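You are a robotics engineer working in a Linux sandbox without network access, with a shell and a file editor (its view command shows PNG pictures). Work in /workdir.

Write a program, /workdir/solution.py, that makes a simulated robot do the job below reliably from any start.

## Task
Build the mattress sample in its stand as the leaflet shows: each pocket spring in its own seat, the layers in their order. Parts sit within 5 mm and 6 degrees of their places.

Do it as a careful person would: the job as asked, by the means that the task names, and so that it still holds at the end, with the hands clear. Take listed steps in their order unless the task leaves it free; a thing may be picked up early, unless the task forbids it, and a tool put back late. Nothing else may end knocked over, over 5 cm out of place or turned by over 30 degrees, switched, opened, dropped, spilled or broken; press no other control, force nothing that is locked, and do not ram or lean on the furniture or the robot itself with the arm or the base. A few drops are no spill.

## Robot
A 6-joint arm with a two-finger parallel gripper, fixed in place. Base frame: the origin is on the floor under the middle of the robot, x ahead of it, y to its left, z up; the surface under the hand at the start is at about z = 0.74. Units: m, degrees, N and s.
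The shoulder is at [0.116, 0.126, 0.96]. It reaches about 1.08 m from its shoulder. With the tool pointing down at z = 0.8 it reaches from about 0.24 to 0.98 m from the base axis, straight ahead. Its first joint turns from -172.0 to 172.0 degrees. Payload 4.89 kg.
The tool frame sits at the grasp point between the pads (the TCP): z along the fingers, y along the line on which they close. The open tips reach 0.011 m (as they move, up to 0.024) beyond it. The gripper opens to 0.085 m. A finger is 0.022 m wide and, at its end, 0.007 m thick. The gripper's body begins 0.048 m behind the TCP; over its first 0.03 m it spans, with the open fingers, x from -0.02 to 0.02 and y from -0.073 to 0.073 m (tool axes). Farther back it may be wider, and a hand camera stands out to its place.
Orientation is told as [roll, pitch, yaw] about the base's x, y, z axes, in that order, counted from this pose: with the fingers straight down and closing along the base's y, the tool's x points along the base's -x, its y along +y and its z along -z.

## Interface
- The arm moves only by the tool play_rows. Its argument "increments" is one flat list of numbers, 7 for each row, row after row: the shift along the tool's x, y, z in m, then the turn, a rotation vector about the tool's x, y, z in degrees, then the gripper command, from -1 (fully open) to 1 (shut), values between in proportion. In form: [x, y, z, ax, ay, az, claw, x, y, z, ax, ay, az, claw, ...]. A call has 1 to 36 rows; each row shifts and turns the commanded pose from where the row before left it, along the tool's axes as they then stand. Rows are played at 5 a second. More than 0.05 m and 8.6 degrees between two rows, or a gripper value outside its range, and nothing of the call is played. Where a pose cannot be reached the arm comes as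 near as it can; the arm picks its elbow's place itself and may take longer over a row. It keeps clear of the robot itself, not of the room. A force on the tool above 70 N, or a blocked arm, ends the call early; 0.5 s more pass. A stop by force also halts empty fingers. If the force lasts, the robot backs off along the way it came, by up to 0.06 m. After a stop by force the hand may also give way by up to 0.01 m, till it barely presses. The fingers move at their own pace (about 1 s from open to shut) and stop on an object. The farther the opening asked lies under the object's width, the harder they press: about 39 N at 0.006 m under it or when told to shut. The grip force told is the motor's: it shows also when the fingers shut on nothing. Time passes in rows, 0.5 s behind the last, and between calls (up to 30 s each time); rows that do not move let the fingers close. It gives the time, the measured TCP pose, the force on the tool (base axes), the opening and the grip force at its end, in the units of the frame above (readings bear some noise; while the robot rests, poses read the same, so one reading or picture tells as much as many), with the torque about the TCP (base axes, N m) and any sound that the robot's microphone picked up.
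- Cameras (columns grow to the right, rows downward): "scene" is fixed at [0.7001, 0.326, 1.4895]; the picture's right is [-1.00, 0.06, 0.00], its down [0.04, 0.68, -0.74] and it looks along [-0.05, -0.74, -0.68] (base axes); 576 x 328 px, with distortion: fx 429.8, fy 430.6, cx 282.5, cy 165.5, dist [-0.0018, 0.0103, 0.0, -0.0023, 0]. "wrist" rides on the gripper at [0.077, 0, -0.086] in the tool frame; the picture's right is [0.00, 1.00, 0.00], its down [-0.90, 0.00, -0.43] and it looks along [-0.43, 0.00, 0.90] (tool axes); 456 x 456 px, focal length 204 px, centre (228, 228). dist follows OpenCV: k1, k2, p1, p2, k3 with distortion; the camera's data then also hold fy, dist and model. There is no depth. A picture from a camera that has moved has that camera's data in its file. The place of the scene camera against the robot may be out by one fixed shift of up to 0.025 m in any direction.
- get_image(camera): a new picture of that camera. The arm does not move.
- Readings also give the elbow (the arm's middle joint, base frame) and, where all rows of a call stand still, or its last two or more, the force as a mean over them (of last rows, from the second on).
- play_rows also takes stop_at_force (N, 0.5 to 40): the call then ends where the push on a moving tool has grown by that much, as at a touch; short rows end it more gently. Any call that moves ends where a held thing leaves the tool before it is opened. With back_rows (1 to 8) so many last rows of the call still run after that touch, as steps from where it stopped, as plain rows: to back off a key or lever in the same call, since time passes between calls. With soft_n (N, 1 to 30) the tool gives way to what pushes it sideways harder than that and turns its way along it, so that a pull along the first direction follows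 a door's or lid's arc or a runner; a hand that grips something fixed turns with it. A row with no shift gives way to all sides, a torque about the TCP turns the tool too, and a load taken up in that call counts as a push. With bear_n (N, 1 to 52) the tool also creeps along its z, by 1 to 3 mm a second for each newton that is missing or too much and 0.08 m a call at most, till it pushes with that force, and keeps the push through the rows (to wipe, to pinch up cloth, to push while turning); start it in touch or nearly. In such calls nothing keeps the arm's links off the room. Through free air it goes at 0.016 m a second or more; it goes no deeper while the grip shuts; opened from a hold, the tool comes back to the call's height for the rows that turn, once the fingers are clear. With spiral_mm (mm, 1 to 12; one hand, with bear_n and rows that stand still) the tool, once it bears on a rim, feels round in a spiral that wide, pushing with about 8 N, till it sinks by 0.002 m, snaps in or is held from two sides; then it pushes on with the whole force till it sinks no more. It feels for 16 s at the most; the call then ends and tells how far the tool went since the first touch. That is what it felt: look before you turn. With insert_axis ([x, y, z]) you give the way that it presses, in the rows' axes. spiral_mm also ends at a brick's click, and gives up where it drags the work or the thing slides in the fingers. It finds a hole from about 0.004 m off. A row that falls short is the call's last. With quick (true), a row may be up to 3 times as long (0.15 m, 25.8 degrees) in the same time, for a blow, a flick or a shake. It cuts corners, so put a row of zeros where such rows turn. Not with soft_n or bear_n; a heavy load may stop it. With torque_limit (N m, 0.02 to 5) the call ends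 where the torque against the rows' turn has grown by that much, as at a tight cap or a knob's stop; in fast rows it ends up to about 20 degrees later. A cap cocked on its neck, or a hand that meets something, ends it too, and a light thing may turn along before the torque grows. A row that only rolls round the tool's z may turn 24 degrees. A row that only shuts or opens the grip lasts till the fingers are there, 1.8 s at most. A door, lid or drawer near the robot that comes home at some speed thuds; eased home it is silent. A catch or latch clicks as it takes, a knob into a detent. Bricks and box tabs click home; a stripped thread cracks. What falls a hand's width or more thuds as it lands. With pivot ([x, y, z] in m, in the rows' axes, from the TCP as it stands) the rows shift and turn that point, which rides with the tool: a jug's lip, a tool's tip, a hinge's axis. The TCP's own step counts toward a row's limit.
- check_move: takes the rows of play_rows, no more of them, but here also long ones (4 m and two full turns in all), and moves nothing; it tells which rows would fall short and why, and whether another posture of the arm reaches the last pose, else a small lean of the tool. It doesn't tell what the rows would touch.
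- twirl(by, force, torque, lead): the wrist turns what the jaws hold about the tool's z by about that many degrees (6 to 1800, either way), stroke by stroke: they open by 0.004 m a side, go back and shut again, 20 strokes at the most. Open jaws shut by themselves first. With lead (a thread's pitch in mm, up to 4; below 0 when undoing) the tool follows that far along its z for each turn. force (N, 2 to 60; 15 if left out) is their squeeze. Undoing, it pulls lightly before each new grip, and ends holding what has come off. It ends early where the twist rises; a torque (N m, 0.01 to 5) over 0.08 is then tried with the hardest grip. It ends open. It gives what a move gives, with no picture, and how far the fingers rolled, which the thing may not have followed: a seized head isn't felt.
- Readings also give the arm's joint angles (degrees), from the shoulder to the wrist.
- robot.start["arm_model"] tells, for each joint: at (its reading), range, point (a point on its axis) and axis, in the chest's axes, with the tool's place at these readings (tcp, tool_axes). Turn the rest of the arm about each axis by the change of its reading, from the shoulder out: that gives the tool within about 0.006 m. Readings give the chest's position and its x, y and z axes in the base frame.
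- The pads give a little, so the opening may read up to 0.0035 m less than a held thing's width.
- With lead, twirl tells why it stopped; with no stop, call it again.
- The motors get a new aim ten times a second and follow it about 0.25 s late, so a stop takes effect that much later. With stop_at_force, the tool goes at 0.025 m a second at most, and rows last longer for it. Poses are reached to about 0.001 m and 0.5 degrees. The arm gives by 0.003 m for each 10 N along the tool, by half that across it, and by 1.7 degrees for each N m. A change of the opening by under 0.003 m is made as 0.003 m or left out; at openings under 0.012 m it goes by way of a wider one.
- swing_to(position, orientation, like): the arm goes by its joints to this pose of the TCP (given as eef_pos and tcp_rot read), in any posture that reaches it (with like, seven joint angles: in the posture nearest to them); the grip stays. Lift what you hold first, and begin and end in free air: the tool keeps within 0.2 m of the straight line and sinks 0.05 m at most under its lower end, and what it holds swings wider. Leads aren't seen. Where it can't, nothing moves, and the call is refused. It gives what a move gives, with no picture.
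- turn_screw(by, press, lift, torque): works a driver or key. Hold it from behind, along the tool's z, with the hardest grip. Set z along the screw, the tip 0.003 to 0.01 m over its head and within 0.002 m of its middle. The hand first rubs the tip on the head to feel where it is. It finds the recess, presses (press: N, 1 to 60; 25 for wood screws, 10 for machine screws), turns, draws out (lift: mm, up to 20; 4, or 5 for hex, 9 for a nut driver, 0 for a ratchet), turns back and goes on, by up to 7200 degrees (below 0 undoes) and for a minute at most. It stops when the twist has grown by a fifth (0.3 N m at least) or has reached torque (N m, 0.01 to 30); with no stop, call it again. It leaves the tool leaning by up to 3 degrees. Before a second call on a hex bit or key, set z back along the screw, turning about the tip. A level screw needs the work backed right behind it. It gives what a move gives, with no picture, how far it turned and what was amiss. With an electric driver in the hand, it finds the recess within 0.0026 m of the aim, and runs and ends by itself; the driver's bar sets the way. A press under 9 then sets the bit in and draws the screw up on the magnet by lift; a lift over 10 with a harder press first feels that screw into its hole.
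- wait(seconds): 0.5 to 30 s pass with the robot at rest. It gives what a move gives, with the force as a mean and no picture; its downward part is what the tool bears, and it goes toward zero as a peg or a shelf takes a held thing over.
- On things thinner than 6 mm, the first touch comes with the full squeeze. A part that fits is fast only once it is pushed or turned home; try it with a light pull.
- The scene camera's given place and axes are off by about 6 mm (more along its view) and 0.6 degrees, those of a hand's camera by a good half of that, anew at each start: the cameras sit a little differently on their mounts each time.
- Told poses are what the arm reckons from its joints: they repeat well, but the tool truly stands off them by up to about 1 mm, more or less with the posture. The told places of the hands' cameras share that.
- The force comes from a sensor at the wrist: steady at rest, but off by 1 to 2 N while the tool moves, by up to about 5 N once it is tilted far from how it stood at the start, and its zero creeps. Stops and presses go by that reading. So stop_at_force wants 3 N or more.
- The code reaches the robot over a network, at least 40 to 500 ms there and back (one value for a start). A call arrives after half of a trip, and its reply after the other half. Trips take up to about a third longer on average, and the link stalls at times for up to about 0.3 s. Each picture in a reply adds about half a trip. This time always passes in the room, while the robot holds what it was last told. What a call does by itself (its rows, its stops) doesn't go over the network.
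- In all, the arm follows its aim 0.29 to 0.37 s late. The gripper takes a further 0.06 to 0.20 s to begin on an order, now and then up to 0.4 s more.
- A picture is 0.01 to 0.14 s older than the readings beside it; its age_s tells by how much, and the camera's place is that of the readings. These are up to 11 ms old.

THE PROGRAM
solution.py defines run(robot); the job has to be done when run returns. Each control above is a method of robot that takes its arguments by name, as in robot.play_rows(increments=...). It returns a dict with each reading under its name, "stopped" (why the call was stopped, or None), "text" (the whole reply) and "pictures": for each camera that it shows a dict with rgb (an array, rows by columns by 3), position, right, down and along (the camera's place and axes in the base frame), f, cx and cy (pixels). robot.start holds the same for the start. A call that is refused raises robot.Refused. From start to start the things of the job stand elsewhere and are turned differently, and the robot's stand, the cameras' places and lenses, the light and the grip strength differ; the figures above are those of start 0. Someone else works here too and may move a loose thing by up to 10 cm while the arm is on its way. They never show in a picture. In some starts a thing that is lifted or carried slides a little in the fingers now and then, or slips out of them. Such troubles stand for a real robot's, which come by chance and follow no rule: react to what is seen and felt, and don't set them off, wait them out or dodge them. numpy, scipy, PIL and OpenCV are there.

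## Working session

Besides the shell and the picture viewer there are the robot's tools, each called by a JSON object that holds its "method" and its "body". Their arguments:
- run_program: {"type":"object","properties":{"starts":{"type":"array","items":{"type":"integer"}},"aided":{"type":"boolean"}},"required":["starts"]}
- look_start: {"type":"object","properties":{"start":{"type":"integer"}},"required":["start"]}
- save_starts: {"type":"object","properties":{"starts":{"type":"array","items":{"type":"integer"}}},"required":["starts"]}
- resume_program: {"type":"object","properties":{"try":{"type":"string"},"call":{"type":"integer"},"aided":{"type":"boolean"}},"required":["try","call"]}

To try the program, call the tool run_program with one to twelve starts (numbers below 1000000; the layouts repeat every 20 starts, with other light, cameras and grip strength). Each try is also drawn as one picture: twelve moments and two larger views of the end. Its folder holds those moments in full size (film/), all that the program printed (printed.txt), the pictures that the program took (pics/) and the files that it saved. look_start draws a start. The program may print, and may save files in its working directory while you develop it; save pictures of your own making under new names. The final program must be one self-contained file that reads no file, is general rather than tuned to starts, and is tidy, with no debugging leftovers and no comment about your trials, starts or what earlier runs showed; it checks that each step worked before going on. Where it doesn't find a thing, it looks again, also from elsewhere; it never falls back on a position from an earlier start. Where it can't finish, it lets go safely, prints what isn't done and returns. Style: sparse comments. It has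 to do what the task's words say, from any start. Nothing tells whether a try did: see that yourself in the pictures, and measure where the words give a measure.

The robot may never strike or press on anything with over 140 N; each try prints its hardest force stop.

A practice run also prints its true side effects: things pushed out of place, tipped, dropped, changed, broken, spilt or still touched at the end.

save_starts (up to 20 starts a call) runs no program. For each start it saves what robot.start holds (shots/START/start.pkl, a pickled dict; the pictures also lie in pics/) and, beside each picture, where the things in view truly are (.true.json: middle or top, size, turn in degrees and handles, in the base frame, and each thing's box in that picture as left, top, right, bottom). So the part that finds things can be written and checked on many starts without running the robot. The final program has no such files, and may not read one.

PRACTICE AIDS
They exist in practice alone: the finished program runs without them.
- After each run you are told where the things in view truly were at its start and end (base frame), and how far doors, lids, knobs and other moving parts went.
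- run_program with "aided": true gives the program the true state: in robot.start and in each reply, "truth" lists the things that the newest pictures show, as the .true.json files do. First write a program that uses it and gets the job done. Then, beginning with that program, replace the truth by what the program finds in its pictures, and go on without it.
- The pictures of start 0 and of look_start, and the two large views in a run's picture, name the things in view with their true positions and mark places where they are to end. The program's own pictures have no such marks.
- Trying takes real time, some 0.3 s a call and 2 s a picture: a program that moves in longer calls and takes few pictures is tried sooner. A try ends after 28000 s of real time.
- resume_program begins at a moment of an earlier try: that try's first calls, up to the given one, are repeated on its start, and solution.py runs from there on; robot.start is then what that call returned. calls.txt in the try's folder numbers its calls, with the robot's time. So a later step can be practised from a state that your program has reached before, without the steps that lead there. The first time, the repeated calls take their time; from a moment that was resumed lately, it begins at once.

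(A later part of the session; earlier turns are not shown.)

```bash
cd /workdir && cat > dev/d.sh <<'EOF'
#!/bin/sh
# compact debug view: d.sh run [from-pattern]
grep -v -e "^   go" -e "views_of" -e "^    [a-z]" runs/$1/debug.txt | sed -e 's/ cam \[.*//' -e 's/the force on the tool changed.*tool got/F/' -e "s/', '/</" | cut -c1-190
EOF
chmod +x dev/d.sh; dev/d.sh 009_start2 | head -150
```

```text
 pic 0 call 5 t 6.9 ['confirm_stand<find_stand'] z 1.049 w 0.0852 f 0.1
   stand True [508.3, -438.9] -134.97 0.80 exp 1.00
   find base foam 5 [-331.3, 49.2, 11.8] yaw -93.8 tilt 0.1 0.90 err [0.8, -0.3, -1.0] tilt 0
   find felt pad 5 [345.5, -42.9, 9.2] yaw -104.0 tilt 0.1 0.95 err [0.9, -0.9, -0.0] tilt 0
   find latex layer 5 [-225.4, 100.3, 11.9] yaw -86.1 tilt 0.1 0.90 err [1.2, -0.8, -0.8] tilt 0
   find blue spring 5 [113.6, 198.4, 50.6] yaw -111.7 tilt 0.1 0.97 err [0.8, -0.0, -0.2] tilt 0
   find blue spring 5 [-134.3, 163.3, 50.4] yaw -140.9 tilt 0.1 0.91 err [1.1, -0.7, -0.4] tilt 0
   find quilted top 5 [229.3, 2.7, 13.1] yaw -92.2 tilt 0.0 0.89 err [0.6, -0.5, -1.0] tilt 0
   find white spring 5 [-47.9, 134.7, 51.1] yaw -58.8 tilt 0.0 0.94 err [0.5, -0.2, 0.3] tilt 0
   find white spring 5 [1.4, 230.6, 51.0] yaw 23.9 tilt 0.1 0.92 err [1.0, -1.2, 0.2] tilt 0
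SURVEY mount [0.1, -2.4, -2.5] stand [508.3, -438.9] leaflet [-66.7, 286.2, 0.2] yaw 1.6 tilt 0.2 
MOVE base foam (0, 0) tool in part [-0.0, 0.0, 12.0] lean 0
 pic 6 call 23 t 51.1 ['look<reach_next'] z 0.837 w 0.0724 f 0.2
   stand True [507.0, -440.4] -134.95 0.85 exp 0.30
   track base foam True [-333.7, 49.2, 12.4] yaw -93.8 tilt 0.1 0.86 err [0.4, -0.3, -0.3] tilt 0
   track latex layer True [-228.3, 100.5, 12.6] yaw -86.3 tilt 0.1 0.92 err [0.4, -0.5, -0.1] tilt 0
   feel [0.0, 0.0, -0.0] [0.0, 0.1, -0.16] [0.0, -0.3, -0.5]
 pic 7 call 26 t 56.8 ['pick<transfer'] z 0.764 w 0.0724 f 0.1
   fingers 0.87
PRINT Taking stock again: the fingers closed on nothing instead of the base foam.
   stand True [508.4, -439.0] -135.03 0.83 exp 1.00
SURVEY mount [0.1, -2.4, -2.5] stand [508.4, -439.0] leaflet [-67.0, 286.0, 0.1] yaw 1.7 tilt 0.2 
MOVE base foam (0, 0) tool in part [0.0, 0.0, 12.0] lean 0
 pic 13 call 48 t 108.4 ['look<reach_next'] z 0.839 w 0.072 f 0.0
   stand True [506.3, -440.2] -134.76 0.77 exp 0.38
   track base foam True [-332.8, 50.7, 12.4] yaw -93.8 tilt 0.1 0.92 err [1.4, -0.6, -0.3] tilt 0
   track latex layer True [-227.7, 102.1, 12.5] yaw -86.4 tilt 0.1 0.89 err [0.9, -0.3, -0.2] tilt 0
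   feel [0.9, -0.0, -0.1] [-0.1, 0.2, 0.07] [0.5, 0.3, 0.0]
 pic 14 call 51 t 114.3 ['pick<transfer'] z 0.764 w 0.072 f 0.1
   fingers 0.92
 pic 15 call 57 t 128.8 ['look<insert'] z 0.969 w 0.0412 f 2.5
   fingers 0.88
   held [0.4, 0.8, 14.0] [-0.1, 0.1, -0.0] at [1.1, 89.2, 216.2] yaw 179.9 tilt 0.4 err [0.8, -1.1, -0.6] tilt 0
   stand True [506.4, -440.5] -134.91 0.53 exp 0.35
   track blue spring True [111.1, 198.1, 50.7] yaw 147.6 tilt 0.1 0.99 err [0.5, -0.6, 0.0] tilt 0
   track white spring True [-0.8, 230.6, 50.6] yaw -120.4 tilt 0.1 0.97 err [1.1, -1.4, 0.0] tilt 0
   feel [0.2, 0.8, -0.3] [0.16, -0.27, -0.01] [0.1, 0.3, -0.3]
 pic 16 call 62 t 135.2 ['look<insert'] z 0.956 w 0.0412 f 2.8
   fingers 0.88
   held [0.5, 1.1, 13.9] [-0.1, 0.1, -0.0] at [0.2, -0.9, 203.2] yaw -180.0 tilt 0.4 err [1.0, -1.1, -0.6] tilt 1
   track white spring True [-50.4, 134.4, 50.7] yaw -130.5 tilt 0.1 0.97 err [0.3, -0.9, 0.0] tilt 0
   stop 64 stopped in row 33: F [0.509, -0.441, 0.8023] [0.7, 0.1, -1.0] 0.0412 4.1 
   feel [-1.1, -1.1, -16.2] [0.16, -0.42, 0.1] [0.7, 0.1, -1.0]
 pic 17 call 65 t 144.1 ['insert<transfer'] z 0.802 w 0.0412 f 4.1
   fingers 0.90
   held [-0.5, 1.1, 13.2] [-0.1, 4.1, 0.1] at [-2.1, 1.2, 50.0] yaw 180.0 tilt 3.7 err [0.8, -1.0, -0.9] tilt 3
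PRINT The base foam stopped 16 mm and 4 degrees off its place; lifting it again.
 pic 18 call 67 t 149.0 ['look<insert'] z 0.969 w 0.0412 f 2.9
   fingers 0.36
PRINT Taking stock again: the base foam is not in the fingers as it was taken.
 pic 19 call 71 t 156.0 ['set_aside<back_off'] z 0.804 w 0.0412 f 3.2
   fingers 0.87
   held [-0.1, 1.0, 14.1] [-0.1, -12.5, -0.1] at [0.7, -150.2, 51.1] yaw 179.9 tilt 16.5 err [0.3, -0.4, -0.9] tilt 17
   stop 73 stopped in row 8: F [0.4025, -0.3332, 0.7646] [-0.8, 0.3, 1.5] 0.0416 3.5 
   feel [0.5, 0.3, -0.8] [0.07, -0.11, 0.14] [-0.8, 0.3, 1.5]
   stand True [508.5, -439.0] -134.98 0.81 exp 1.00
SURVEY mount [0.1, -2.4, -2.5] stand [508.5, -439.0] leaflet [-66.7, 286.0, 0.2] yaw 1.6 tilt 0.2 
MOVE base foam (0, 0) tool in part [-20.0, 0.0, 12.0] lean 0
 pic 25 call 94 t 203.6 ['look<reach_next'] z 0.838 w 0.072 f 0.1
   stand True [508.5, -438.9] -135.18 0.73 exp 0.36
   track base foam True [3.5, -150.3, 13.1] yaw -179.8 tilt 0.1 0.89 err [0.5, -0.8, -0.1] tilt 0
   feel [0.1, 0.7, -0.4] [0.1, 0.2, 0.29] [-0.1, 0.1, 0.7]
 pic 26 call 97 t 209.5 ['pick<transfer'] z 0.764 w 0.072 f 0.0
   fingers 0.89
PRINT Taking stock again: the fingers closed on nothing instead of the base foam.
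   stand True [508.5, -439.0] -134.99 0.80 exp 1.00
SURVEY mount [0.1, -2.4, -2.5] stand [508.5, -439.0] leaflet [-66.8, 286.0, 0.1] yaw 1.6 tilt 0.2 
MOVE base foam (0, 0) tool in part [-20.0, -0.0, 12.0] lean 0
 pic 32 call 118 t 254.8 ['look<reach_next'] z 0.839 w 0.072 f 0.0
   stand True [508.4, -439.0] -135.18 0.74 exp 0.35
   track base foam True [2.8, -150.1, 12.9] yaw 179.9 tilt 0.1 0.91 err [0.6, 0.1, -0.1] tilt 0
   feel [-0.2, -0.4, 0.7] [-0.3, 0.1, -0.04] [-0.3, -0.2, 0.2]
 pic 33 call 121 t 260.7 ['pick<transfer'] z 0.763 w 0.072 f 0.1
   fingers 0.88
 pic 34 call 126 t 269.5 ['look<insert'] z 0.969 w 0.0392 f 4.0
   fingers 0.94
   held [20.5, -0.1, 12.7] [-0.2, 0.2, -0.0] at [0.3, -90.2, 217.4] yaw -0.0 tilt 0.3 err [0.4, -0.3, -0.6] tilt 0
   stand True [525.8, -420.5] -134.95 0.67 exp 0.22
   feel [0.8, -0.3, 0.1] [0.07, -0.31, -0.14] [-0.1, -0.6, 0.1]
 pic 35 call 131 t 275.8 ['look<insert'] z 0.955 w 0.0392 f 3.5
   fingers 0.90
   held [20.4, -0.3, 13.2] [-0.2, 0.3, 0.0] at [-0.7, -0.6, 202.2] yaw 0.2 tilt 0.2 err [0.5, 0.3, -1.1] tilt 1
   track white spring True [-22.4, 135.3, 50.3] yaw 121.6 tilt 0.0 0.89 err [0.6, -0.3, 0.0] tilt 0
   stop 133 stopped in row 25: F [0.5113, -0.4362, 0.8435] [-0.1, -0.3, 0.1] 0.0392 3.9 
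   feel [-1.2, 0.8, -57.4] [0.05, -0.21, -0.18] [-0.1, -0.3, 0.1]
 pic 36 call 134 t 283.2 ['insert<transfer'] z 0.844 w 0.0392 f 3.9
   fingers 0.17
PRINT Taking stock again: the base foam is not in the fingers as it was taken.
 pic 37 call 138 t 292.6 ['set_aside<back_off'] z 0.806 w 0.0392 f 3.9
   fingers 0.17
PRINT Putting it down as it is: the base foam is not in the fingers as it was taken.
   feel [-0.6, 0.2, -0.3] [-0.24, -0.11, 0.31] [-0.3, -0.2, 0.8]
   stand True [508.6, -439.0] -135.05 0.80 exp 1.00
SURVEY mount [0.1, -2.4, -2.5] stand [508.6, -439.0] leaflet [-66.9, 285.8, -0.4] yaw 1.7 tilt 0.2 
MOVE base foam (0, 0) tool in part [-0.0, 0.0, 12.0] lean 0
 pic 43 call 162 t 346.6 ['look<reach_next'] z 0.838 w 0.072 f 0.0
   stand True [508.0, -438.3] -134.46 0.74 exp 0.34
   track base foam True [-26.8, -150.0, 12.5] yaw -0.7 tilt 0.1 0.90 err [1.0, -0.9, -0.3] tilt 0
   feel [0.2, 0.1, -0.2] [0.0, -0.2, 0.2] [-0.9, -0.2, 0.2]
 pic 44 call 165 t 352.5 ['pick<transfer'] z 0.764 w 0.072 f 0.1
   fingers 0.90
 pic 45 call 170 t 361.4 ['look<insert'] z 0.969 w 0.0392 f 3.6
   fingers 0.91
   held [-0.3, 1.0, 13.7] [-0.1, 0.4, 0.0] at [-0.4, -91.0, 215.9] yaw -179.8 tilt 0.2 err [0.8, -0.6, -0.7] tilt 0
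   stand True [507.9, -438.1] -134.66 0.65 exp 0.36
   feel [-0.3, 0.8, -0.4] [-0.05, 0.2, 0.14] [0.1, -0.4, 0.0]
 pic 46 call 175 t 367.5 ['look<insert'] z 0.956 w 0.0392 f 4.2
   fingers 0.90
   held [0.0, 0.8, 13.4] [-0.1, 0.4, 0.0] at [-0.0, -0.4, 203.3] yaw 179.9 tilt 0.2 err [0.2, -0.7, -1.3] tilt 0
   track white spring True [-47.0, 135.5, 50.4] yaw -114.3 tilt 0.1 0.97 err [0.4, -0.6, 0.0] tilt 0
   stop 177 stopped in row 35: F [0.5088, -0.4378, 0.7861] [-0.1, 0.1, 0.1] 0.0392 4.1 
   feel [-0.9, 0.3, -0.2] [-0.04, 0.18, 0.13] [-0.1, 0.1, 0.1]
 pic 47 call 178 t 377.1 ['insert<transfer'] z 0.786 w 0.0392 f 4.1
   fingers 0.91
   held [-0.2, 1.1, 13.4] [-0.1, 0.3, -0.0] at [-1.1, -0.7, 33.3] yaw 179.8 tilt 0.1 err [0.4, -0.7, -1.3] tilt 0
 pic 48 call 181 t 381.2 ['look<transfer'] z 0.861 w 0.0728 f 0.1
   stand True [507.6, -438.6] -134.84 0.63 exp 0.63
   track base foam True [-1.8, -0.7, 33.5] yaw -180.0 tilt 0.2 0.94 err [0.4, -0.6, -1.2] tilt 0
   track white spring True [-47.7, 134.8, 50.5] yaw -99.9 tilt 0.1 0.89 err [0.8, -1.0, -0.0] tilt 0
MOVE white spring (1, 0) tool in part [0.0, 0.0, 30.0] lean 0
 pic 49 call 184 t 385.7 ['look<reach_next'] z 0.895 w 0.0728 f 0.1
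   stand True [507.3, -438.4] -134.93 0.81 exp 0.39
   track base foam True [-1.8, -0.6, 33.9] yaw -180.0 tilt 0.0 0.96 err [0.4, -0.9, -0.9] tilt 0
   track white spring True [-47.9, 135.4, 50.6] yaw -178.4 tilt 0.1 0.98 err [0.8, -0.7, 0.1] tilt 0
   track blue spring True [-133.7, 163.9, 50.5] yaw 40.3 tilt 0.1 0.93 err [1.9, -1.3, -0.0] tilt 0
   track white spring True [1.2, 231.0, 50.5] yaw -132.6 tilt 0.1 0.95 err [1.0, -1.9, 0.0] tilt 0
   feel [0.4, 0.1, 0.7] [0.1, 0.2, -0.04] [-0.4, -0.2, 0.1]
 pic 50 call 187 t 391.4 ['pick<transfer'] z 0.819 w 0.0728 f 0.1
   fingers 0.85
 pic 51 call 192 t 399.4 ['look<insert'] z 0.982 w 0.0492 f 23.4
   fingers 0.88
   held [-0.2, 0.7, 30.9] [0.1, -0.2, -0.0] at [-83.4, 88.9, 211.3] yaw -179.9 tilt 0.1 err [0.8, -0.8, -1.3] tilt 0
   stand True [507.4, -438.6] -135.04 0.69 exp 0.58
   track base foam True [-1.9, -0.4, 33.8] yaw -179.9 tilt 0.4 0.99 err [0.4, -0.5, -1.0] tilt 0
   track blue spring True [-134.5, 163.6, 50.5] yaw -171.9 tilt 0.1 0.98 err [1.5, -1.1, 0.0] tilt 0
   track white spring True [0.5, 231.1, 50.5] yaw -121.1 tilt 0.1 0.96 err [0.9, -1.7, 0.0] tilt 0
   feel [0.2, -0.3, 0.2] [-0.04, 0.03, -0.1] [-0.5, -0.7, -0.2]
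 pic 52 call 197 t 410.2 ['look<insert'] z 0.877 w 0.0492 f 22.8
   fingers 0.93
   held [-0.4, 1.2, 29.6] [-0.1, 0.6, 0.0] at [-82.9, -0.6, 107.9] yaw -179.8 tilt 0.8 err [0.8, -1.5, 0.1] tilt 0
   stand True [507.4, -438.6] -135.02 0.96 exp 0.27
   feel [-0.3, -0.0, -0.7] [0.05, -0.19, 0.31] [-0.1, -0.3, 0.3]
 pic 53 call 200 t 413.7 ['insert<transfer'] z 0.859 w 0.0492 f 23.1
   fingers 0.92
   held [-0.4, 1.0, 29.9] [0.1, 0.5, -0.0] at [-83.3, -0.3, 90.3] yaw 179.8 tilt 0.3 err [1.1, -0.4, -0.6] tilt 1
 pic 54 call 203 t 417.6 ['look<transfer'] z 0.934 w 0.0724 f 0.1
   stand True [507.6, -438.6] -135.01 0.92 exp 0.48
   track white spring True [-82.7, -0.6, 92.4] yaw 38.1 tilt 0.1 0.99 err [2.1, -1.3, 1.5] tilt 0
MOVE blue spring (1, 1) tool in part [0.0, 0.0, 30.0] lean 0
 pic 55 call 206 t 422.7 ['look<reach_next'] z 0.894 w 0.0724 f 0.0
```

```bash
cd /workdir && python3 -m dev.show 009_start2 6 13 15 16 34 45 48 51; dev/d.sh 009_start3 | grep -v -e "   find" -e "   feel" | sed -n '1,200p' | awk 'NR>22' | head -90
```

```text
   held [-0.6, -0.4, 14.8] [-0.0, 0.2, 0.0] at [1.6, 0.2, 33.8] yaw 0.0 tilt 0.0 err [1.1, 0.3, -1.5] tilt 0
 pic 11 call 42 t 88.4 ['look<transfer'] z 0.862 w 0.072 f 0.0
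   stand True [473.5, -403.4] -135.04 0.90 exp 0.46
   track base foam True [1.5, 0.5, 34.1] yaw 0.0 tilt 0.3 0.95 err [1.4, -0.2, -1.4] tilt 0
   track white spring True [29.8, 144.4, 51.4] yaw -105.0 tilt 0.0 0.87 err [0.8, -1.3, -0.1] tilt 0
MOVE white spring (1, 0) tool in part [0.0, 0.0, 30.0] lean 0
 pic 12 call 45 t 93.5 ['look<reach_next'] z 0.895 w 0.072 f 0.0
   stand True [472.8, -403.4] -135.04 0.79 exp 0.64
   track white spring True [-120.0, 113.2, 51.4] yaw -114.1 tilt 0.0 0.98 err [0.8, 0.3, 0.0] tilt 0
   track blue spring True [-147.6, 229.9, 51.3] yaw -61.6 tilt 0.0 0.96 err [1.5, -0.4, -0.1] tilt 0
   track white spring True [105.0, 151.0, 51.9] yaw 167.4 tilt 0.1 0.49 err [-4.7, -66.7, 0.4] tilt 0
   track latex layer True [-220.6, -7.1, 13.3] yaw -91.3 tilt 0.0 0.94 err [1.2, -0.5, -0.1] tilt 0
 pic 13 call 48 t 99.4 ['pick<transfer'] z 0.820 w 0.072 f 0.1
   fingers 0.81
 pic 14 call 53 t 107.2 ['look<insert'] z 0.983 w 0.0508 f 32.3
   fingers 0.88
   held [-1.7, -0.4, 31.4] [-0.2, 0.0, -0.0] at [-78.5, 90.6, 212.9] yaw 0.0 tilt 0.2 err [0.6, -0.4, -1.6] tilt 0
   stand True [473.1, -403.5] -134.94 0.89 exp 0.50
   track blue spring True [-147.2, 229.5, 51.4] yaw -72.4 tilt 0.0 0.98 err [1.3, -0.7, -0.0] tilt 0
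 pic 15 call 58 t 117.1 ['look<insert'] z 0.878 w 0.0508 f 31.8
   fingers 0.84
   held [-2.4, -0.3, 30.6] [-0.6, -0.8, 0.0] at [-78.6, 1.0, 108.9] yaw -0.1 tilt 1.0 err [1.0, -0.1, -0.5] tilt 0
   stand True [473.2, -403.2] -135.07 0.67 exp 0.45
   track latex layer True [-220.7, -7.8, 13.3] yaw -91.2 tilt 0.0 0.83 err [0.6, -0.9, -0.1] tilt 0
 pic 16 call 61 t 120.7 ['insert<transfer'] z 0.860 w 0.0508 f 31.8
   fingers 0.91
   held [-2.1, 0.1, 30.7] [0.5, -0.7, 0.0] at [-79.6, 0.6, 90.3] yaw 0.1 tilt 1.3 err [0.3, 0.3, -0.2] tilt 1
 pic 17 call 64 t 124.6 ['look<transfer'] z 0.934 w 0.0725 f 0.1
   stand True [473.2, -403.3] -135.06 0.91 exp 0.75
   track white spring True [-81.3, 0.7, 92.3] yaw -55.9 tilt 0.1 0.99 err [-0.5, -0.3, 0.9] tilt 0
   track latex layer True [-220.5, -7.0, 13.0] yaw -91.2 tilt 0.0 0.87 err [0.9, -0.1, -0.3] tilt 0
MOVE blue spring (1, 1) tool in part [-0.0, -0.0, 30.0] lean 0
 pic 18 call 67 t 132.2 ['look<reach_next'] z 0.894 w 0.072 f 0.1
   stand True [473.0, -402.6] -135.08 0.68 exp 0.28
   track blue spring True [110.7, 216.9, 51.5] yaw -43.6 tilt 0.0 0.96 err [0.5, -1.4, -0.0] tilt 0
   track white spring True [29.8, 145.9, 50.6] yaw -33.3 tilt 0.0 0.89 err [0.8, -0.8, -0.8] tilt 0
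 pic 19 call 70 t 138.3 ['pick<transfer'] z 0.820 w 0.072 f 0.1
   fingers 0.91
 pic 20 call 75 t 147.7 ['look<insert'] z 0.983 w 0.0504 f 30.9
   fingers 0.93
   held [-1.0, 0.9, 31.3] [0.2, -0.0, 0.0] at [-25.8, 89.9, 213.0] yaw 180.0 tilt 0.1 err [1.1, -0.9, -0.5] tilt 0
   stand True [473.1, -402.7] -135.15 0.72 exp 0.50
   track white spring True [-78.8, 1.7, 92.7] yaw 74.0 tilt 0.3 0.95 err [1.6, 0.3, 1.3] tilt 0
   track white spring True [30.3, 145.6, 51.5] yaw 170.6 tilt 0.0 0.99 err [1.4, -1.0, 0.0] tilt 0
 pic 21 call 80 t 157.6 ['look<insert'] z 0.877 w 0.0504 f 31.2
   fingers 0.92
   held [-0.7, 0.8, 31.2] [0.1, 0.1, 0.0] at [-25.3, 1.1, 107.7] yaw -180.0 tilt 0.3 err [1.4, -0.5, -0.8] tilt 0
   stand True [473.2, -402.7] -135.08 0.97 exp 0.27
   track white spring True [30.3, 145.6, 51.5] yaw -164.9 tilt 0.0 0.89 err [1.2, -0.9, 0.0] tilt 0
 pic 22 call 83 t 161.1 ['insert<transfer'] z 0.860 w 0.0504 f 30.7
   fingers 0.92
   held [-0.8, 0.8, 31.1] [0.1, 0.0, 0.0] at [-25.9, 0.1, 90.5] yaw 180.0 tilt 0.4 err [1.4, -0.7, 0.0] tilt 1
 pic 23 call 86 t 165.0 ['look<transfer'] z 0.935 w 0.072 f 0.1
   stand True [473.2, -402.9] -135.07 0.72 exp 0.58
   track white spring True [-79.1, 0.7, 92.2] yaw -32.5 tilt 0.1 0.98 err [1.5, -0.5, 0.7] tilt 0
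   track blue spring True [-26.0, 0.0, 92.0] yaw -25.2 tilt 0.2 0.99 err [1.5, -0.6, 0.5] tilt 0
   track white spring True [30.2, 145.5, 51.6] yaw -150.8 tilt 0.0 0.97 err [1.3, -0.8, 0.0] tilt 0
MOVE blue spring (1, 2) tool in part [0.0, -0.0, 30.0] lean 0
 pic 24 call 89 t 170.5 ['look<reach_next'] z 0.895 w 0.072 f 0.1
   stand True [472.4, -402.5] -135.15 0.79 exp 0.35
   track blue spring True [-147.3, 230.8, 51.3] yaw -15.8 tilt 0.0 0.98 err [1.9, -0.1, -0.1] tilt 0
 pic 25 call 92 t 176.3 ['pick<transfer'] z 0.820 w 0.072 f 0.0
   fingers 0.91
 pic 26 call 97 t 185.4 ['look<insert'] z 0.983 w 0.0499 f 31.0
   fingers 0.93
   held [-0.6, 0.9, 31.4] [-0.2, 0.4, -0.0] at [27.8, 90.3, 212.8] yaw -179.9 tilt 0.6 err [0.7, -0.4, -0.7] tilt 0
   stand True [472.7, -402.9] -135.22 0.78 exp 0.51
   track blue spring True [-25.8, 1.4, 91.4] yaw -148.6 tilt 1.3 0.90 err [2.1, 0.5, -0.2] tilt 0
   track white spring True [30.1, 145.8, 51.6] yaw -175.9 tilt 0.0 0.96 err [1.9, -1.0, 0.0] tilt 0
 pic 27 call 102 t 195.3 ['look<insert'] z 0.878 w 0.0499 f 31.1
   fingers 0.88
   held [0.1, 0.8, 31.3] [-0.2, -0.1, -0.0] at [28.7, 0.8, 108.1] yaw -179.9 tilt 0.6 err [1.4, -0.4, -0.5] tilt 1
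   stand True [379.1, -496.7] -135.12 0.68 exp 0.27
   track white spring False None False 
   track blue spring False None False 
   track white spring True [-102.6, 145.3, 50.3] yaw -145.6 tilt 0.0 0.89 err [1.4, -1.0, -0.0] tilt 0
   stop 104 stopped in row 3: F [0.3607, -0.517, 0.8775] [2.4, 3.6, -1.1] 0.0499 30.9 
 pic 28 call 105 t 199.6 ['insert<transfer'] z 0.877 w 0.0499 f 30.9
   fingers 0.31
PRINT Taking stock again: the blue spring is not in the fingers as it was taken.
   stop 106 stopped in row 3: the held thing left the tool; the commanded pose is now the measured one [0.3609, -0.5182, 0.9031] [0.0, 0.1, -0.3] 0.04 0.0 
PRINT Taking stock again: the blue spring slipped out of the fingers.
   stand True [435.7, -445.4] -136.32 0.78 exp 0.83
SURVEY mount [1.8, -1.5, -1.8] stand [435.7, -445.4] leaflet [66.5, 287.3, 0.2] yaw -1.1 tilt 0.1 
MOVE white spring None tool in part [-0.0, -0.0, 30.0] lean 0
 pic 43 call 154 t 323.7 ['look<reach_next'] z 0.935 w 0.072 f 0.1
   stand True [435.9, -445.3] -136.29 0.81 exp 0.67
   track white spring True [-81.5, 0.8, 91.3] yaw 3.2 tilt 0.6 0.99 err [-0.6, -0.0, 0.6] tilt 0
   track blue spring True [-13.7, -0.0, 97.3] yaw 177.2 tilt 30.3 0.85 err [17.0, 0.1, 5.5] tilt 2
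   track white spring True [-29.4, 141.6, 50.7] yaw -50.5 tilt 0.0 0.92 err [0.9, -0.5, 0.0] tilt 0
```

View /workdir/pics/w.png

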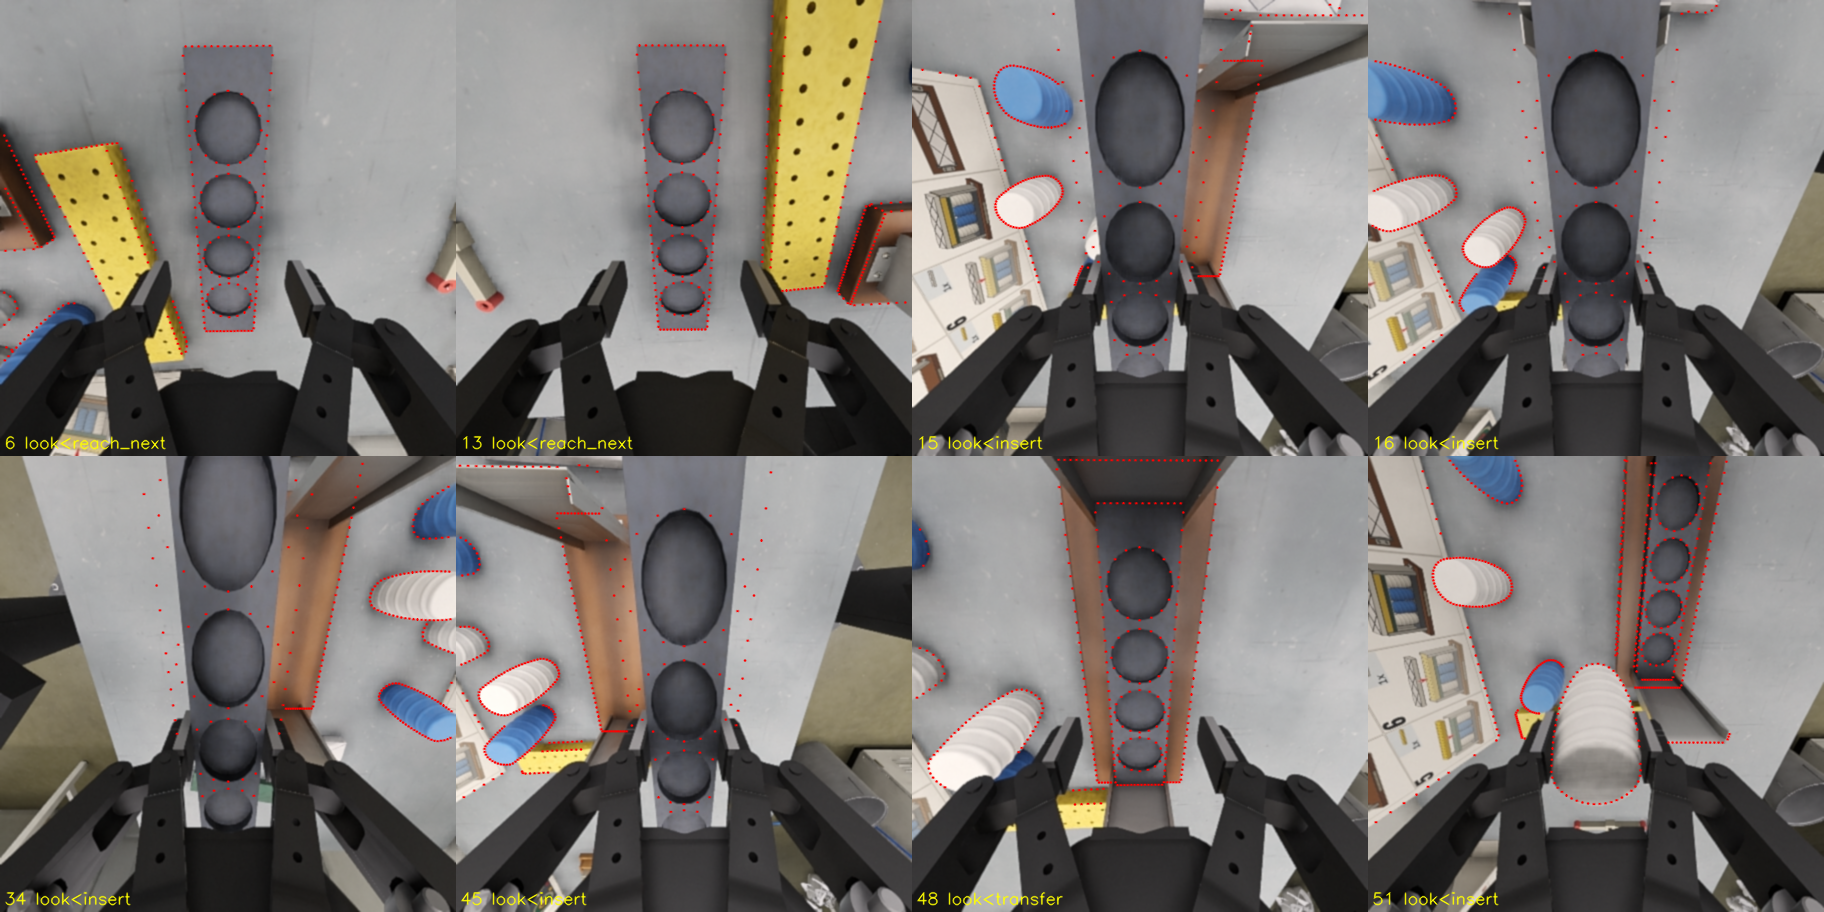

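```bash
cd /workdir && dev/d.sh 009_start4 | grep -v -e "   find" | awk '/MOVE felt/{p=1} p' | head -100; echo; dev/d.sh 009_start4 | sed -n '11,32p'
```

```text
MOVE felt pad (2, 0) tool in part [0.0, 0.0, 16.0] lean 0
 pic 47 call 177 t 374.1 ['look<reach_next'] z 0.839 w 0.0725 f 0.1
   track felt pad True [330.0, 100.8, 8.3] yaw -107.1 tilt 0.1 0.88 err [1.1, -0.2, -0.1] tilt 0
   track quilted top True [204.2, 91.6, 13.4] yaw -91.1 tilt 0.1 0.87 err [1.3, -0.8, 0.0] tilt 0
   feel [-0.1, -0.3, 0.4] [-0.1, -0.0, -0.06] [-0.1, 0.2, 0.7]
 pic 48 call 180 t 380.7 ['pick<transfer'] z 0.763 w 0.0725 f 0.0
   fingers 0.85
   stop 184 stopped in row 1: the held thing left the tool; the commanded pose is now the measured one [0.6715, -0.2312, 0.7887] [-0.4, 0.1, 0.7] 0.04 0.0 
PRINT Taking stock again: the felt pad slipped out of the fingers.
   stand True [570.7, 99.2] -89.97 0.85 exp 0.82
SURVEY mount [-3.0, -4.0, -2.1] stand [570.7, 99.2] leaflet [13.5, 292.1, 0.1] yaw 1.3 tilt 0.1 
MOVE felt pad (2, 0) tool in part [0.0, -0.0, 16.0] lean 0
 pic 54 call 204 t 438.6 ['look<reach_next'] z 0.839 w 0.072 f 0.1
   track felt pad True [331.3, 100.8, 8.3] yaw -106.6 tilt 0.1 0.88 err [1.0, 0.6, -0.1] tilt 0
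   track quilted top True [204.6, 91.5, 13.5] yaw -91.0 tilt 0.1 0.86 err [1.3, -0.7, 0.0] tilt 0
   feel [-0.5, -0.7, 0.5] [-0.0, 0.0, 0.09] [-0.1, -0.1, 1.0]
 pic 55 call 207 t 445.0 ['pick<transfer'] z 0.763 w 0.072 f 0.0
   fingers 0.86
PRINT Taking stock again: the felt pad is not where it was seen.
   stand True [570.7, 99.0] -90.01 0.86 exp 0.85
SURVEY mount [-3.0, -4.0, -2.1] stand [570.7, 99.0] leaflet [13.1, 292.1, 0.1] yaw 1.3 tilt 0.1 
MOVE felt pad (2, 0) tool in part [0.0, 0.0, 16.0] lean 0
 pic 61 call 226 t 493.9 ['look<reach_next'] z 0.838 w 0.072 f 0.0
   track felt pad True [330.7, 100.9, 8.3] yaw -106.7 tilt 0.1 0.87 err [0.7, 0.5, -0.1] tilt 0
   track quilted top True [204.3, 91.6, 13.4] yaw -91.0 tilt 0.1 0.85 err [1.3, -0.8, -0.0] tilt 0
   feel [0.4, 0.1, -0.5] [-0.1, 0.1, -0.12] [0.3, 0.0, 1.4]
 pic 62 call 229 t 500.3 ['pick<transfer'] z 0.764 w 0.072 f 0.1
   fingers 0.87
 pic 63 call 234 t 514.6 ['look<insert'] z 0.970 w 0.0415 f 7.1
   fingers 0.94
   held [-0.1, 0.2, 18.9] [-0.2, 0.3, -0.1] at [-1.1, 90.6, 211.1] yaw 0.4 tilt 0.6 err [-0.0, -0.0, -1.2] tilt 0
   track blue spring True [26.7, 2.0, 91.1] yaw -90.0 tilt 0.6 0.98 err [0.8, 1.5, 0.7] tilt 0
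   track blue spring True [-27.9, 1.5, 92.0] yaw -107.6 tilt 0.4 0.96 err [0.1, 2.1, 1.6] tilt 0
   track white spring True [-81.2, 3.6, 92.7] yaw -68.0 tilt 0.9 0.97 err [0.9, 2.1, 2.3] tilt 0
   feel [-0.1, -0.9, 0.0] [-0.14, 0.06, 0.11] [0.2, -0.2, 0.6]
 pic 64 call 239 t 521.8 ['look<insert'] z 0.957 w 0.0415 f 6.9
   fingers 0.87
   held [-0.1, -0.1, 17.5] [-0.2, -0.2, -0.2] at [0.1, -1.1, 199.9] yaw -0.2 tilt 0.4 err [0.2, -0.7, 0.4] tilt 0
   stop 241 stopped in row 12: F [0.571, 0.0986, 0.9059] [-0.5, -0.1, 1.5] 0.0415 7.1 
   feel [-0.4, 0.5, -1.9] [0.07, 0.03, -0.28] [-0.5, -0.1, 1.5]
 pic 65 call 242 t 527.6 ['insert<transfer'] z 0.906 w 0.0415 f 7.1
   fingers 0.87
   held [-0.1, 0.4, 18.4] [-0.2, -0.1, -0.1] at [0.4, 1.0, 148.0] yaw 0.4 tilt 0.1 err [0.4, 0.5, -0.4] tilt 0
 pic 66 call 245 t 532.4 ['look<transfer'] z 0.981 w 0.072 f 0.0
   stand True [570.4, 99.2] -89.96 0.93 exp 0.48
   track felt pad True [2.5, 1.2, 149.6] yaw 0.1 tilt 1.2 0.92 err [2.4, 0.4, 1.2] tilt 0
MOVE latex layer (3, 0) tool in part [0.0, 0.0, 12.0] lean 0
 pic 67 call 248 t 540.3 ['look<reach_next'] z 0.838 w 0.072 f 0.2
   stand True [570.6, 99.0] -89.89 0.79 exp 0.54
   track latex layer True [-209.9, 50.8, 12.1] yaw 89.6 tilt 0.1 0.98 err [1.0, -0.1, -0.2] tilt 0
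   feel [-0.3, 0.1, -0.4] [-0.0, -0.0, -0.05] [-0.3, -0.5, 0.6]
 pic 68 call 251 t 546.9 ['pick<transfer'] z 0.764 w 0.072 f 0.2
   fingers 0.14
PRINT Taking stock again: the latex layer is not where it was seen.
   stand True [570.7, 99.0] -90.02 0.85 exp 0.84
SURVEY mount [-3.0, -4.0, -2.1] stand [570.7, 99.0] leaflet [13.0, 292.1, -0.1] yaw 1.3 tilt 0.1 
MOVE felt pad (2, 0) tool in part [0.0, 0.0, 16.0] lean 2
 pic 74 call 270 t 589.5 ['look<reach_next'] z 0.978 w 0.072 f 0.1
   stand True [570.6, 98.9] -89.97 0.94 exp 0.46
   track felt pad True [6.7, 1.1, 146.6] yaw -179.8 tilt 1.5 0.81 err [6.8, 0.5, -1.7] tilt 0
   feel [-0.3, 0.5, -0.2] [-0.13, 0.13, 0.1] [-0.4, 0.3, 0.9]
 pic 75 call 273 t 596.2 ['pick<transfer'] z 0.902 w 0.072 f 0.0
   fingers 0.99
   stop 275 stopped in row 4: the held thing left the tool; the commanded pose is now the measured one [0.5712, 0.0916, 0.9267] [0.0, -0.2, 0.6] 0.04 0.2 
PRINT Taking stock again: the felt pad slipped out of the fingers.
Traceback (most recent call last):
  File "solution.py", line 1324, in build
  File "solution.py", line 1293, in transfer
  File "solution.py", line 1230, in pick
  File "solution.py", line 1377, in g
  File "solution.py", line 1074, in go
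  File "solution.py", line 1068, in mind
<run_path>.Trouble: the felt pad slipped out of the fingers

During handling of the above exception, another exception occurred:

Traceback (most recent call last):
  File "solution.py", line 1410, in run
    JOB.build(); JOB.finish()
    ~~~~~~~~~^^
  File "solution.py", line 1327, in build
  File "solution.py", line 1358, in print
RuntimeError: too many troubles

END t 601.8 cpu 30 pics 76

SURVEY mount [-3.0, -4.0, -2.1] stand [570.5, 99.2] leaflet [13.6, 292.2, -0.1] yaw 1.3 tilt 0.1 
MOVE base foam (0, 0) tool in part [-0.0, 0.0, 12.0] lean 0
 pic 6 call 23 t 58.1 ['look<reach_next'] z 0.840 w 0.0725 f 0.0
   track base foam True [-382.7, 57.2, 11.9] yaw 118.7 tilt 0.1 0.83 err [1.0, 0.4, -0.2] tilt 0
   feel [-0.3, -0.4, -0.4] [0.0, -0.2, 0.22] [-0.6, 0.0, 0.4]
 pic 7 call 26 t 64.7 ['pick<transfer'] z 0.764 w 0.0725 f 0.1
   fingers 0.87
 pic 8 call 32 t 82.1 ['look<insert'] z 0.969 w 0.0393 f 4.4
   fingers 0.94
   held [-0.2, -0.1, 13.3] [-0.1, 0.3, 0.1] at [1.4, 91.0, 215.5] yaw 0.1 tilt 0.1 err [1.2, 0.3, -0.8] tilt 0
   stand True [571.3, 110.0] -89.92 0.66 exp 0.29
   track blue spring True [92.6, 201.3, 49.8] yaw -42.1 tilt 0.0 0.97 err [1.3, 0.8, 0.0] tilt 0
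   feel [0.9, 0.0, -0.7] [-0.14, 0.08, -0.09] [-0.6, 0.6, 0.8]
 pic 9 call 37 t 89.8 ['look<insert'] z 0.957 w 0.0393 f 4.4
   fingers 0.93
   held [-0.5, 0.1, 13.2] [-0.0, 0.3, 0.1] at [-0.7, 0.2, 203.1] yaw 0.1 tilt 0.2 err [0.3, 0.5, -0.6] tilt 0
   track white spring True [68.5, 119.3, 49.8] yaw -5.0 tilt 0.0 0.94 err [1.4, 0.7, 0.0] tilt 0
   track white spring True [-15.4, 144.5, 49.8] yaw 23.3 tilt 0.0 0.95 err [0.4, 0.8, 0.0] tilt 0
   stop 39 stopped in row 25: F [0.571, 0.1115, 0.8404] [0.0, 0.3, 0.5] 0.0393 4.1 
   feel [0.6, -0.2, -53.9] [-0.17, 0.13, -0.12] [0.0, 0.3, 0.5]
 pic 10 call 40 t 97.8 ['insert<transfer'] z 0.840 w 0.0393 f 4.1
   fingers 0.21
```

```bash
cd /workdir && dev/d.sh 009_start17 | grep -v -e "   find" | awk '/MOVE felt/{p=1} p' | head -64; dev/d.sh 009_start17 | grep -B16 -A12 "spring stopped"
```

```text
MOVE felt pad (2, 0) tool in part [0.0, -0.0, 16.0] lean 0
 pic 92 call 320 t 682.2 ['look<reach_next'] z 0.838 w 0.0729 f 0.1
   track felt pad True [357.7, 22.9, 8.8] yaw 116.9 tilt 0.1 0.96 err [-0.9, -1.1, -0.0] tilt 0
   track quilted top True [225.3, 44.2, 13.7] yaw 87.4 tilt 0.1 0.89 err [-0.3, 0.2, -0.0] tilt 0
   feel [0.2, 0.1, 0.2] [0.2, 0.3, 0.03] [0.0, 0.1, 0.5]
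 pic 93 call 323 t 688.6 ['pick<transfer'] z 0.764 w 0.0729 f 0.0
   fingers 0.93
 pic 94 call 328 t 701.8 ['look<insert'] z 0.970 w 0.0416 f 7.1
   fingers 0.91
   held [-0.2, 0.8, 18.6] [0.2, 0.1, 0.1] at [-0.3, 89.0, 211.4] yaw 0.1 tilt 0.4 err [0.3, 0.1, -1.1] tilt 0
   track white spring True [-81.3, 1.9, 92.1] yaw -40.4 tilt 0.3 0.96 err [-0.8, 1.2, 1.6] tilt 0
   track blue spring True [-26.1, 1.3, 92.0] yaw 136.4 tilt 0.4 0.99 err [-0.7, 0.5, 1.5] tilt 180
   track blue spring True [27.0, 0.2, 91.2] yaw -177.6 tilt 0.7 0.98 err [-0.6, 0.4, 0.7] tilt 0
   feel [-0.0, 0.1, -0.2] [-0.19, -0.06, -0.11] [0.7, 0.1, 0.1]
 pic 95 call 333 t 708.9 ['look<insert'] z 0.957 w 0.0416 f 6.2
   fingers 0.93
   held [-0.2, 0.5, 18.8] [0.2, 0.3, 0.1] at [0.0, -0.2, 198.5] yaw 0.1 tilt 0.3 err [-0.4, -0.0, -2.0] tilt 0
   feel [-0.1, 0.1, -0.5] [0.21, 0.19, -0.11] [0.0, 0.2, 0.7]
 pic 96 call 336 t 714.4 ['insert<transfer'] z 0.906 w 0.0421 f 6.9
   fingers 0.84
   held [-0.3, 0.3, 19.3] [0.2, 0.0, -0.0] at [0.1, -0.2, 147.0] yaw 0.0 tilt 0.3 err [-0.4, -0.0, -1.5] tilt 0
 pic 97 call 339 t 718.8 ['look<transfer'] z 0.980 w 0.0724 f 0.0
   stand True [569.3, 0.7] -90.09 0.94 exp 0.51
   track felt pad True [2.6, 0.6, 151.4] yaw -0.0 tilt 2.2 0.87 err [2.0, 0.9, 2.8] tilt 0
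MOVE felt pad (2, 0) tool in part [0.0, -0.0, 16.0] lean 2
 pic 98 call 342 t 722.1 ['look<reach_next'] z 0.982 w 0.0724 f 0.0
   stand True [569.3, 0.7] -90.11 0.94 exp 0.45
   track felt pad True [3.0, 0.4, 152.4] yaw -0.0 tilt 2.9 0.85 err [2.5, 0.7, 3.7] tilt 0
   feel [-1.1, 0.3, 0.5] [0.08, -0.18, -0.22] [-0.1, 0.3, 0.4]
 pic 99 call 345 t 728.6 ['pick<transfer'] z 0.907 w 0.0724 f 0.1
   fingers 0.98
 pic 100 call 350 t 737.2 ['look<insert'] z 0.974 w 0.0424 f 6.1
   fingers 0.94
   held [1.1, 0.8, 22.3] [0.0, -2.3, 0.1] at [-0.3, -89.3, 212.3] yaw -0.2 tilt 0.1 err [3.1, 0.0, -2.4] tilt 1
   track white spring True [-81.0, -0.8, 91.8] yaw 15.6 tilt 0.3 0.97 err [-0.5, -1.3, 1.2] tilt 0
   track blue spring True [-25.9, -1.3, 91.9] yaw -149.4 tilt 0.6 0.99 err [-0.4, -1.9, 1.2] tilt 180
   track blue spring True [27.3, -1.3, 90.9] yaw -165.6 tilt 0.9 0.99 err [-0.3, -1.0, 0.2] tilt 0
   feel [0.1, -0.0, -0.6] [-0.03, -0.14, 0.19] [0.0, -0.3, 0.3]
 pic 101 call 355 t 744.2 ['look<insert'] z 0.961 w 0.0424 f 6.5
   fingers 0.89
   held [1.1, 0.4, 20.9] [0.0, -2.2, 0.1] at [-0.1, -0.4, 200.7] yaw -0.2 tilt 0.1 err [2.5, -0.1, -1.0] tilt 1
   stop 357 stopped in row 9: F [0.5689, -0.0012, 0.9244] [0.6, -2.7, -0.3] 0.0424 6.6 
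   feel [0.9, -0.1, -17.2] [-0.03, -0.17, 0.06] [0.6, -2.7, -0.3]
 pic 102 call 358 t 749.0 ['insert<transfer'] z 0.924 w 0.0424 f 6.6
   fingers 0.90
   held [1.4, -0.8, 15.3] [0.0, 3.8, -0.8] at [-0.2, -1.2, 169.9] yaw -1.0 tilt 5.8 err [2.3, -1.8, 3.2] tilt 9
PRINT The felt pad stopped 22 mm and 6 degrees off its place; lifting it again.
 pic 103 call 360 t 751.9 ['look<insert'] z 0.968 w 0.0424 f 6.4
   fingers 0.89
   held [1.7, 0.6, 20.6] [0.1, 7.3, 0.0] at [-1.2, 0.3, 207.9] yaw -0.2 tilt 9.4 err [2.3, -0.4, -1.8] tilt 9
   feel [0.0, -0.1, -0.4] [-0.1, 0.04, -0.15] [0.2, -0.3, -0.1]
 pic 104 call 363 t 756.0 ['look<insert'] z 0.959 w 0.0424 f 6.2
   fingers 0.91
   held [1.7, 0.7, 20.9] [0.1, 7.3, 0.1] at [-0.1, 0.0, 198.9] yaw 0.2 tilt 0.1 err [2.4, 0.3, -1.8] tilt 0
   stop 365 stopped in row 10: F [0.5689, 0.0012, 0.9226] [-0.3, -1.4, 0.2] 0.0424 6.6 
   feel [-2.2, 0.3, -15.2] [-0.01, -0.07, -0.22] [-0.3, -1.4, 0.2]
 pic 105 call 366 t 760.8 ['insert<transfer'] z 0.923 w 0.0424 f 6.6
   fingers 0.95
   held [1.7, 0.7, 20.5] [0.1, 16.3, -0.0] at [0.2, 0.3, 162.8] yaw 0.1 tilt 8.9 err [1.7, -0.4, -1.9] tilt 9
PRINT The felt pad stopped 15 mm and 9 degrees off its place; lifting it again.
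 pic 106 call 368 t 763.6 ['look<insert'] z 0.972 w 0.0424 f 6.2
   fingers 0.93
   held [1.7, 0.4, 20.6] [0.1, 16.3, -0.0] at [-0.3, -0.0, 212.1] yaw 0.1 tilt 9.0 err [2.3, -0.7, -2.6] tilt 9
   feel [-0.1, -0.4, 0.4] [0.18, 0.22, -0.16] [-0.1, -0.8, 0.2]
   held [-0.4, 0.5, 30.2] [-0.1, 0.5, -0.0] at [81.5, 89.5, 212.4] yaw 0.2 tilt 0.3 err [-0.8, 0.0, -0.5] tilt 0
   stand True [568.4, 6.4] -89.59 0.76 exp 0.40
   find blue spring 1 None False 
   track blue spring False None False 
   find blue spring 1 None False 
   track blue spring False None False 
   feel [0.6, 0.9, -0.5] [-0.21, -0.13, 0.14] [-0.2, -0.3, 0.3]
 pic 33 call 124 t 253.5 ['look<insert'] z 0.877 w 0.0491 f 41.1
   fingers 0.71
   held [-0.2, 0.1, 30.0] [0.0, 1.4, -0.0] at [80.2, 0.2, 107.7] yaw -0.2 tilt 0.8 err [-1.1, -0.9, -0.3] tilt 1
   stand True [568.9, 6.4] -89.80 0.86 exp 0.25
   stop 126 stopped in row 5: F [0.5676, -0.0735, 0.8659] [-0.3, 0.3, 0.3] 0.0491 41.2 
   feel [0.2, -0.9, -7.0] [-0.04, 0.16, -0.07] [-0.3, 0.3, 0.3]
 pic 34 call 127 t 257.4 ['insert<transfer'] z 0.866 w 0.0491 f 41.2
   fingers 0.65
   held [-0.2, 0.7, 30.1] [0.3, 1.0, -0.0] at [80.6, -0.8, 96.9] yaw -0.0 tilt 0.4 err [-0.7, -0.7, -0.2] tilt 1
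PRINT The white spring stopped 6 mm and 0 degrees off its place; lifting it again.
 pic 35 call 129 t 261.6 ['look<insert'] z 0.982 w 0.0491 f 40.6
   fingers 0.90
   held [-0.1, 0.5, 30.2] [-0.0, 1.0, -0.0] at [80.5, -0.9, 213.1] yaw -0.0 tilt 0.2 err [-0.7, 0.1, 0.1] tilt 1
   stand True [569.2, 6.4] -89.92 0.95 exp 0.31
   feel [0.7, 0.5, -0.3] [0.2, 0.21, -0.19] [0.0, 0.1, 0.2]
 pic 36 call 132 t 269.3 ['look<insert'] z 0.876 w 0.0491 f 40.5
   fingers 0.70
   held [-0.1, 0.2, 30.1] [0.3, 1.1, -0.0] at [80.2, -0.4, 107.5] yaw 0.1 tilt 0.2 err [-1.1, -0.2, -0.6] tilt 1
   stand True [569.3, 6.4] -89.99 0.97 exp 0.25
   stop 134 stopped in row 5: F [0.569, -0.0744, 0.8599] [-0.3, -0.6, 1.0] 0.0491 41.1 
   feel [-0.4, 0.3, -0.8] [-0.15, -0.12, 0.25] [-0.3, -0.6, 1.0]
 pic 37 call 135 t 273.5 ['insert<transfer'] z 0.860 w 0.0491 f 41.1
```

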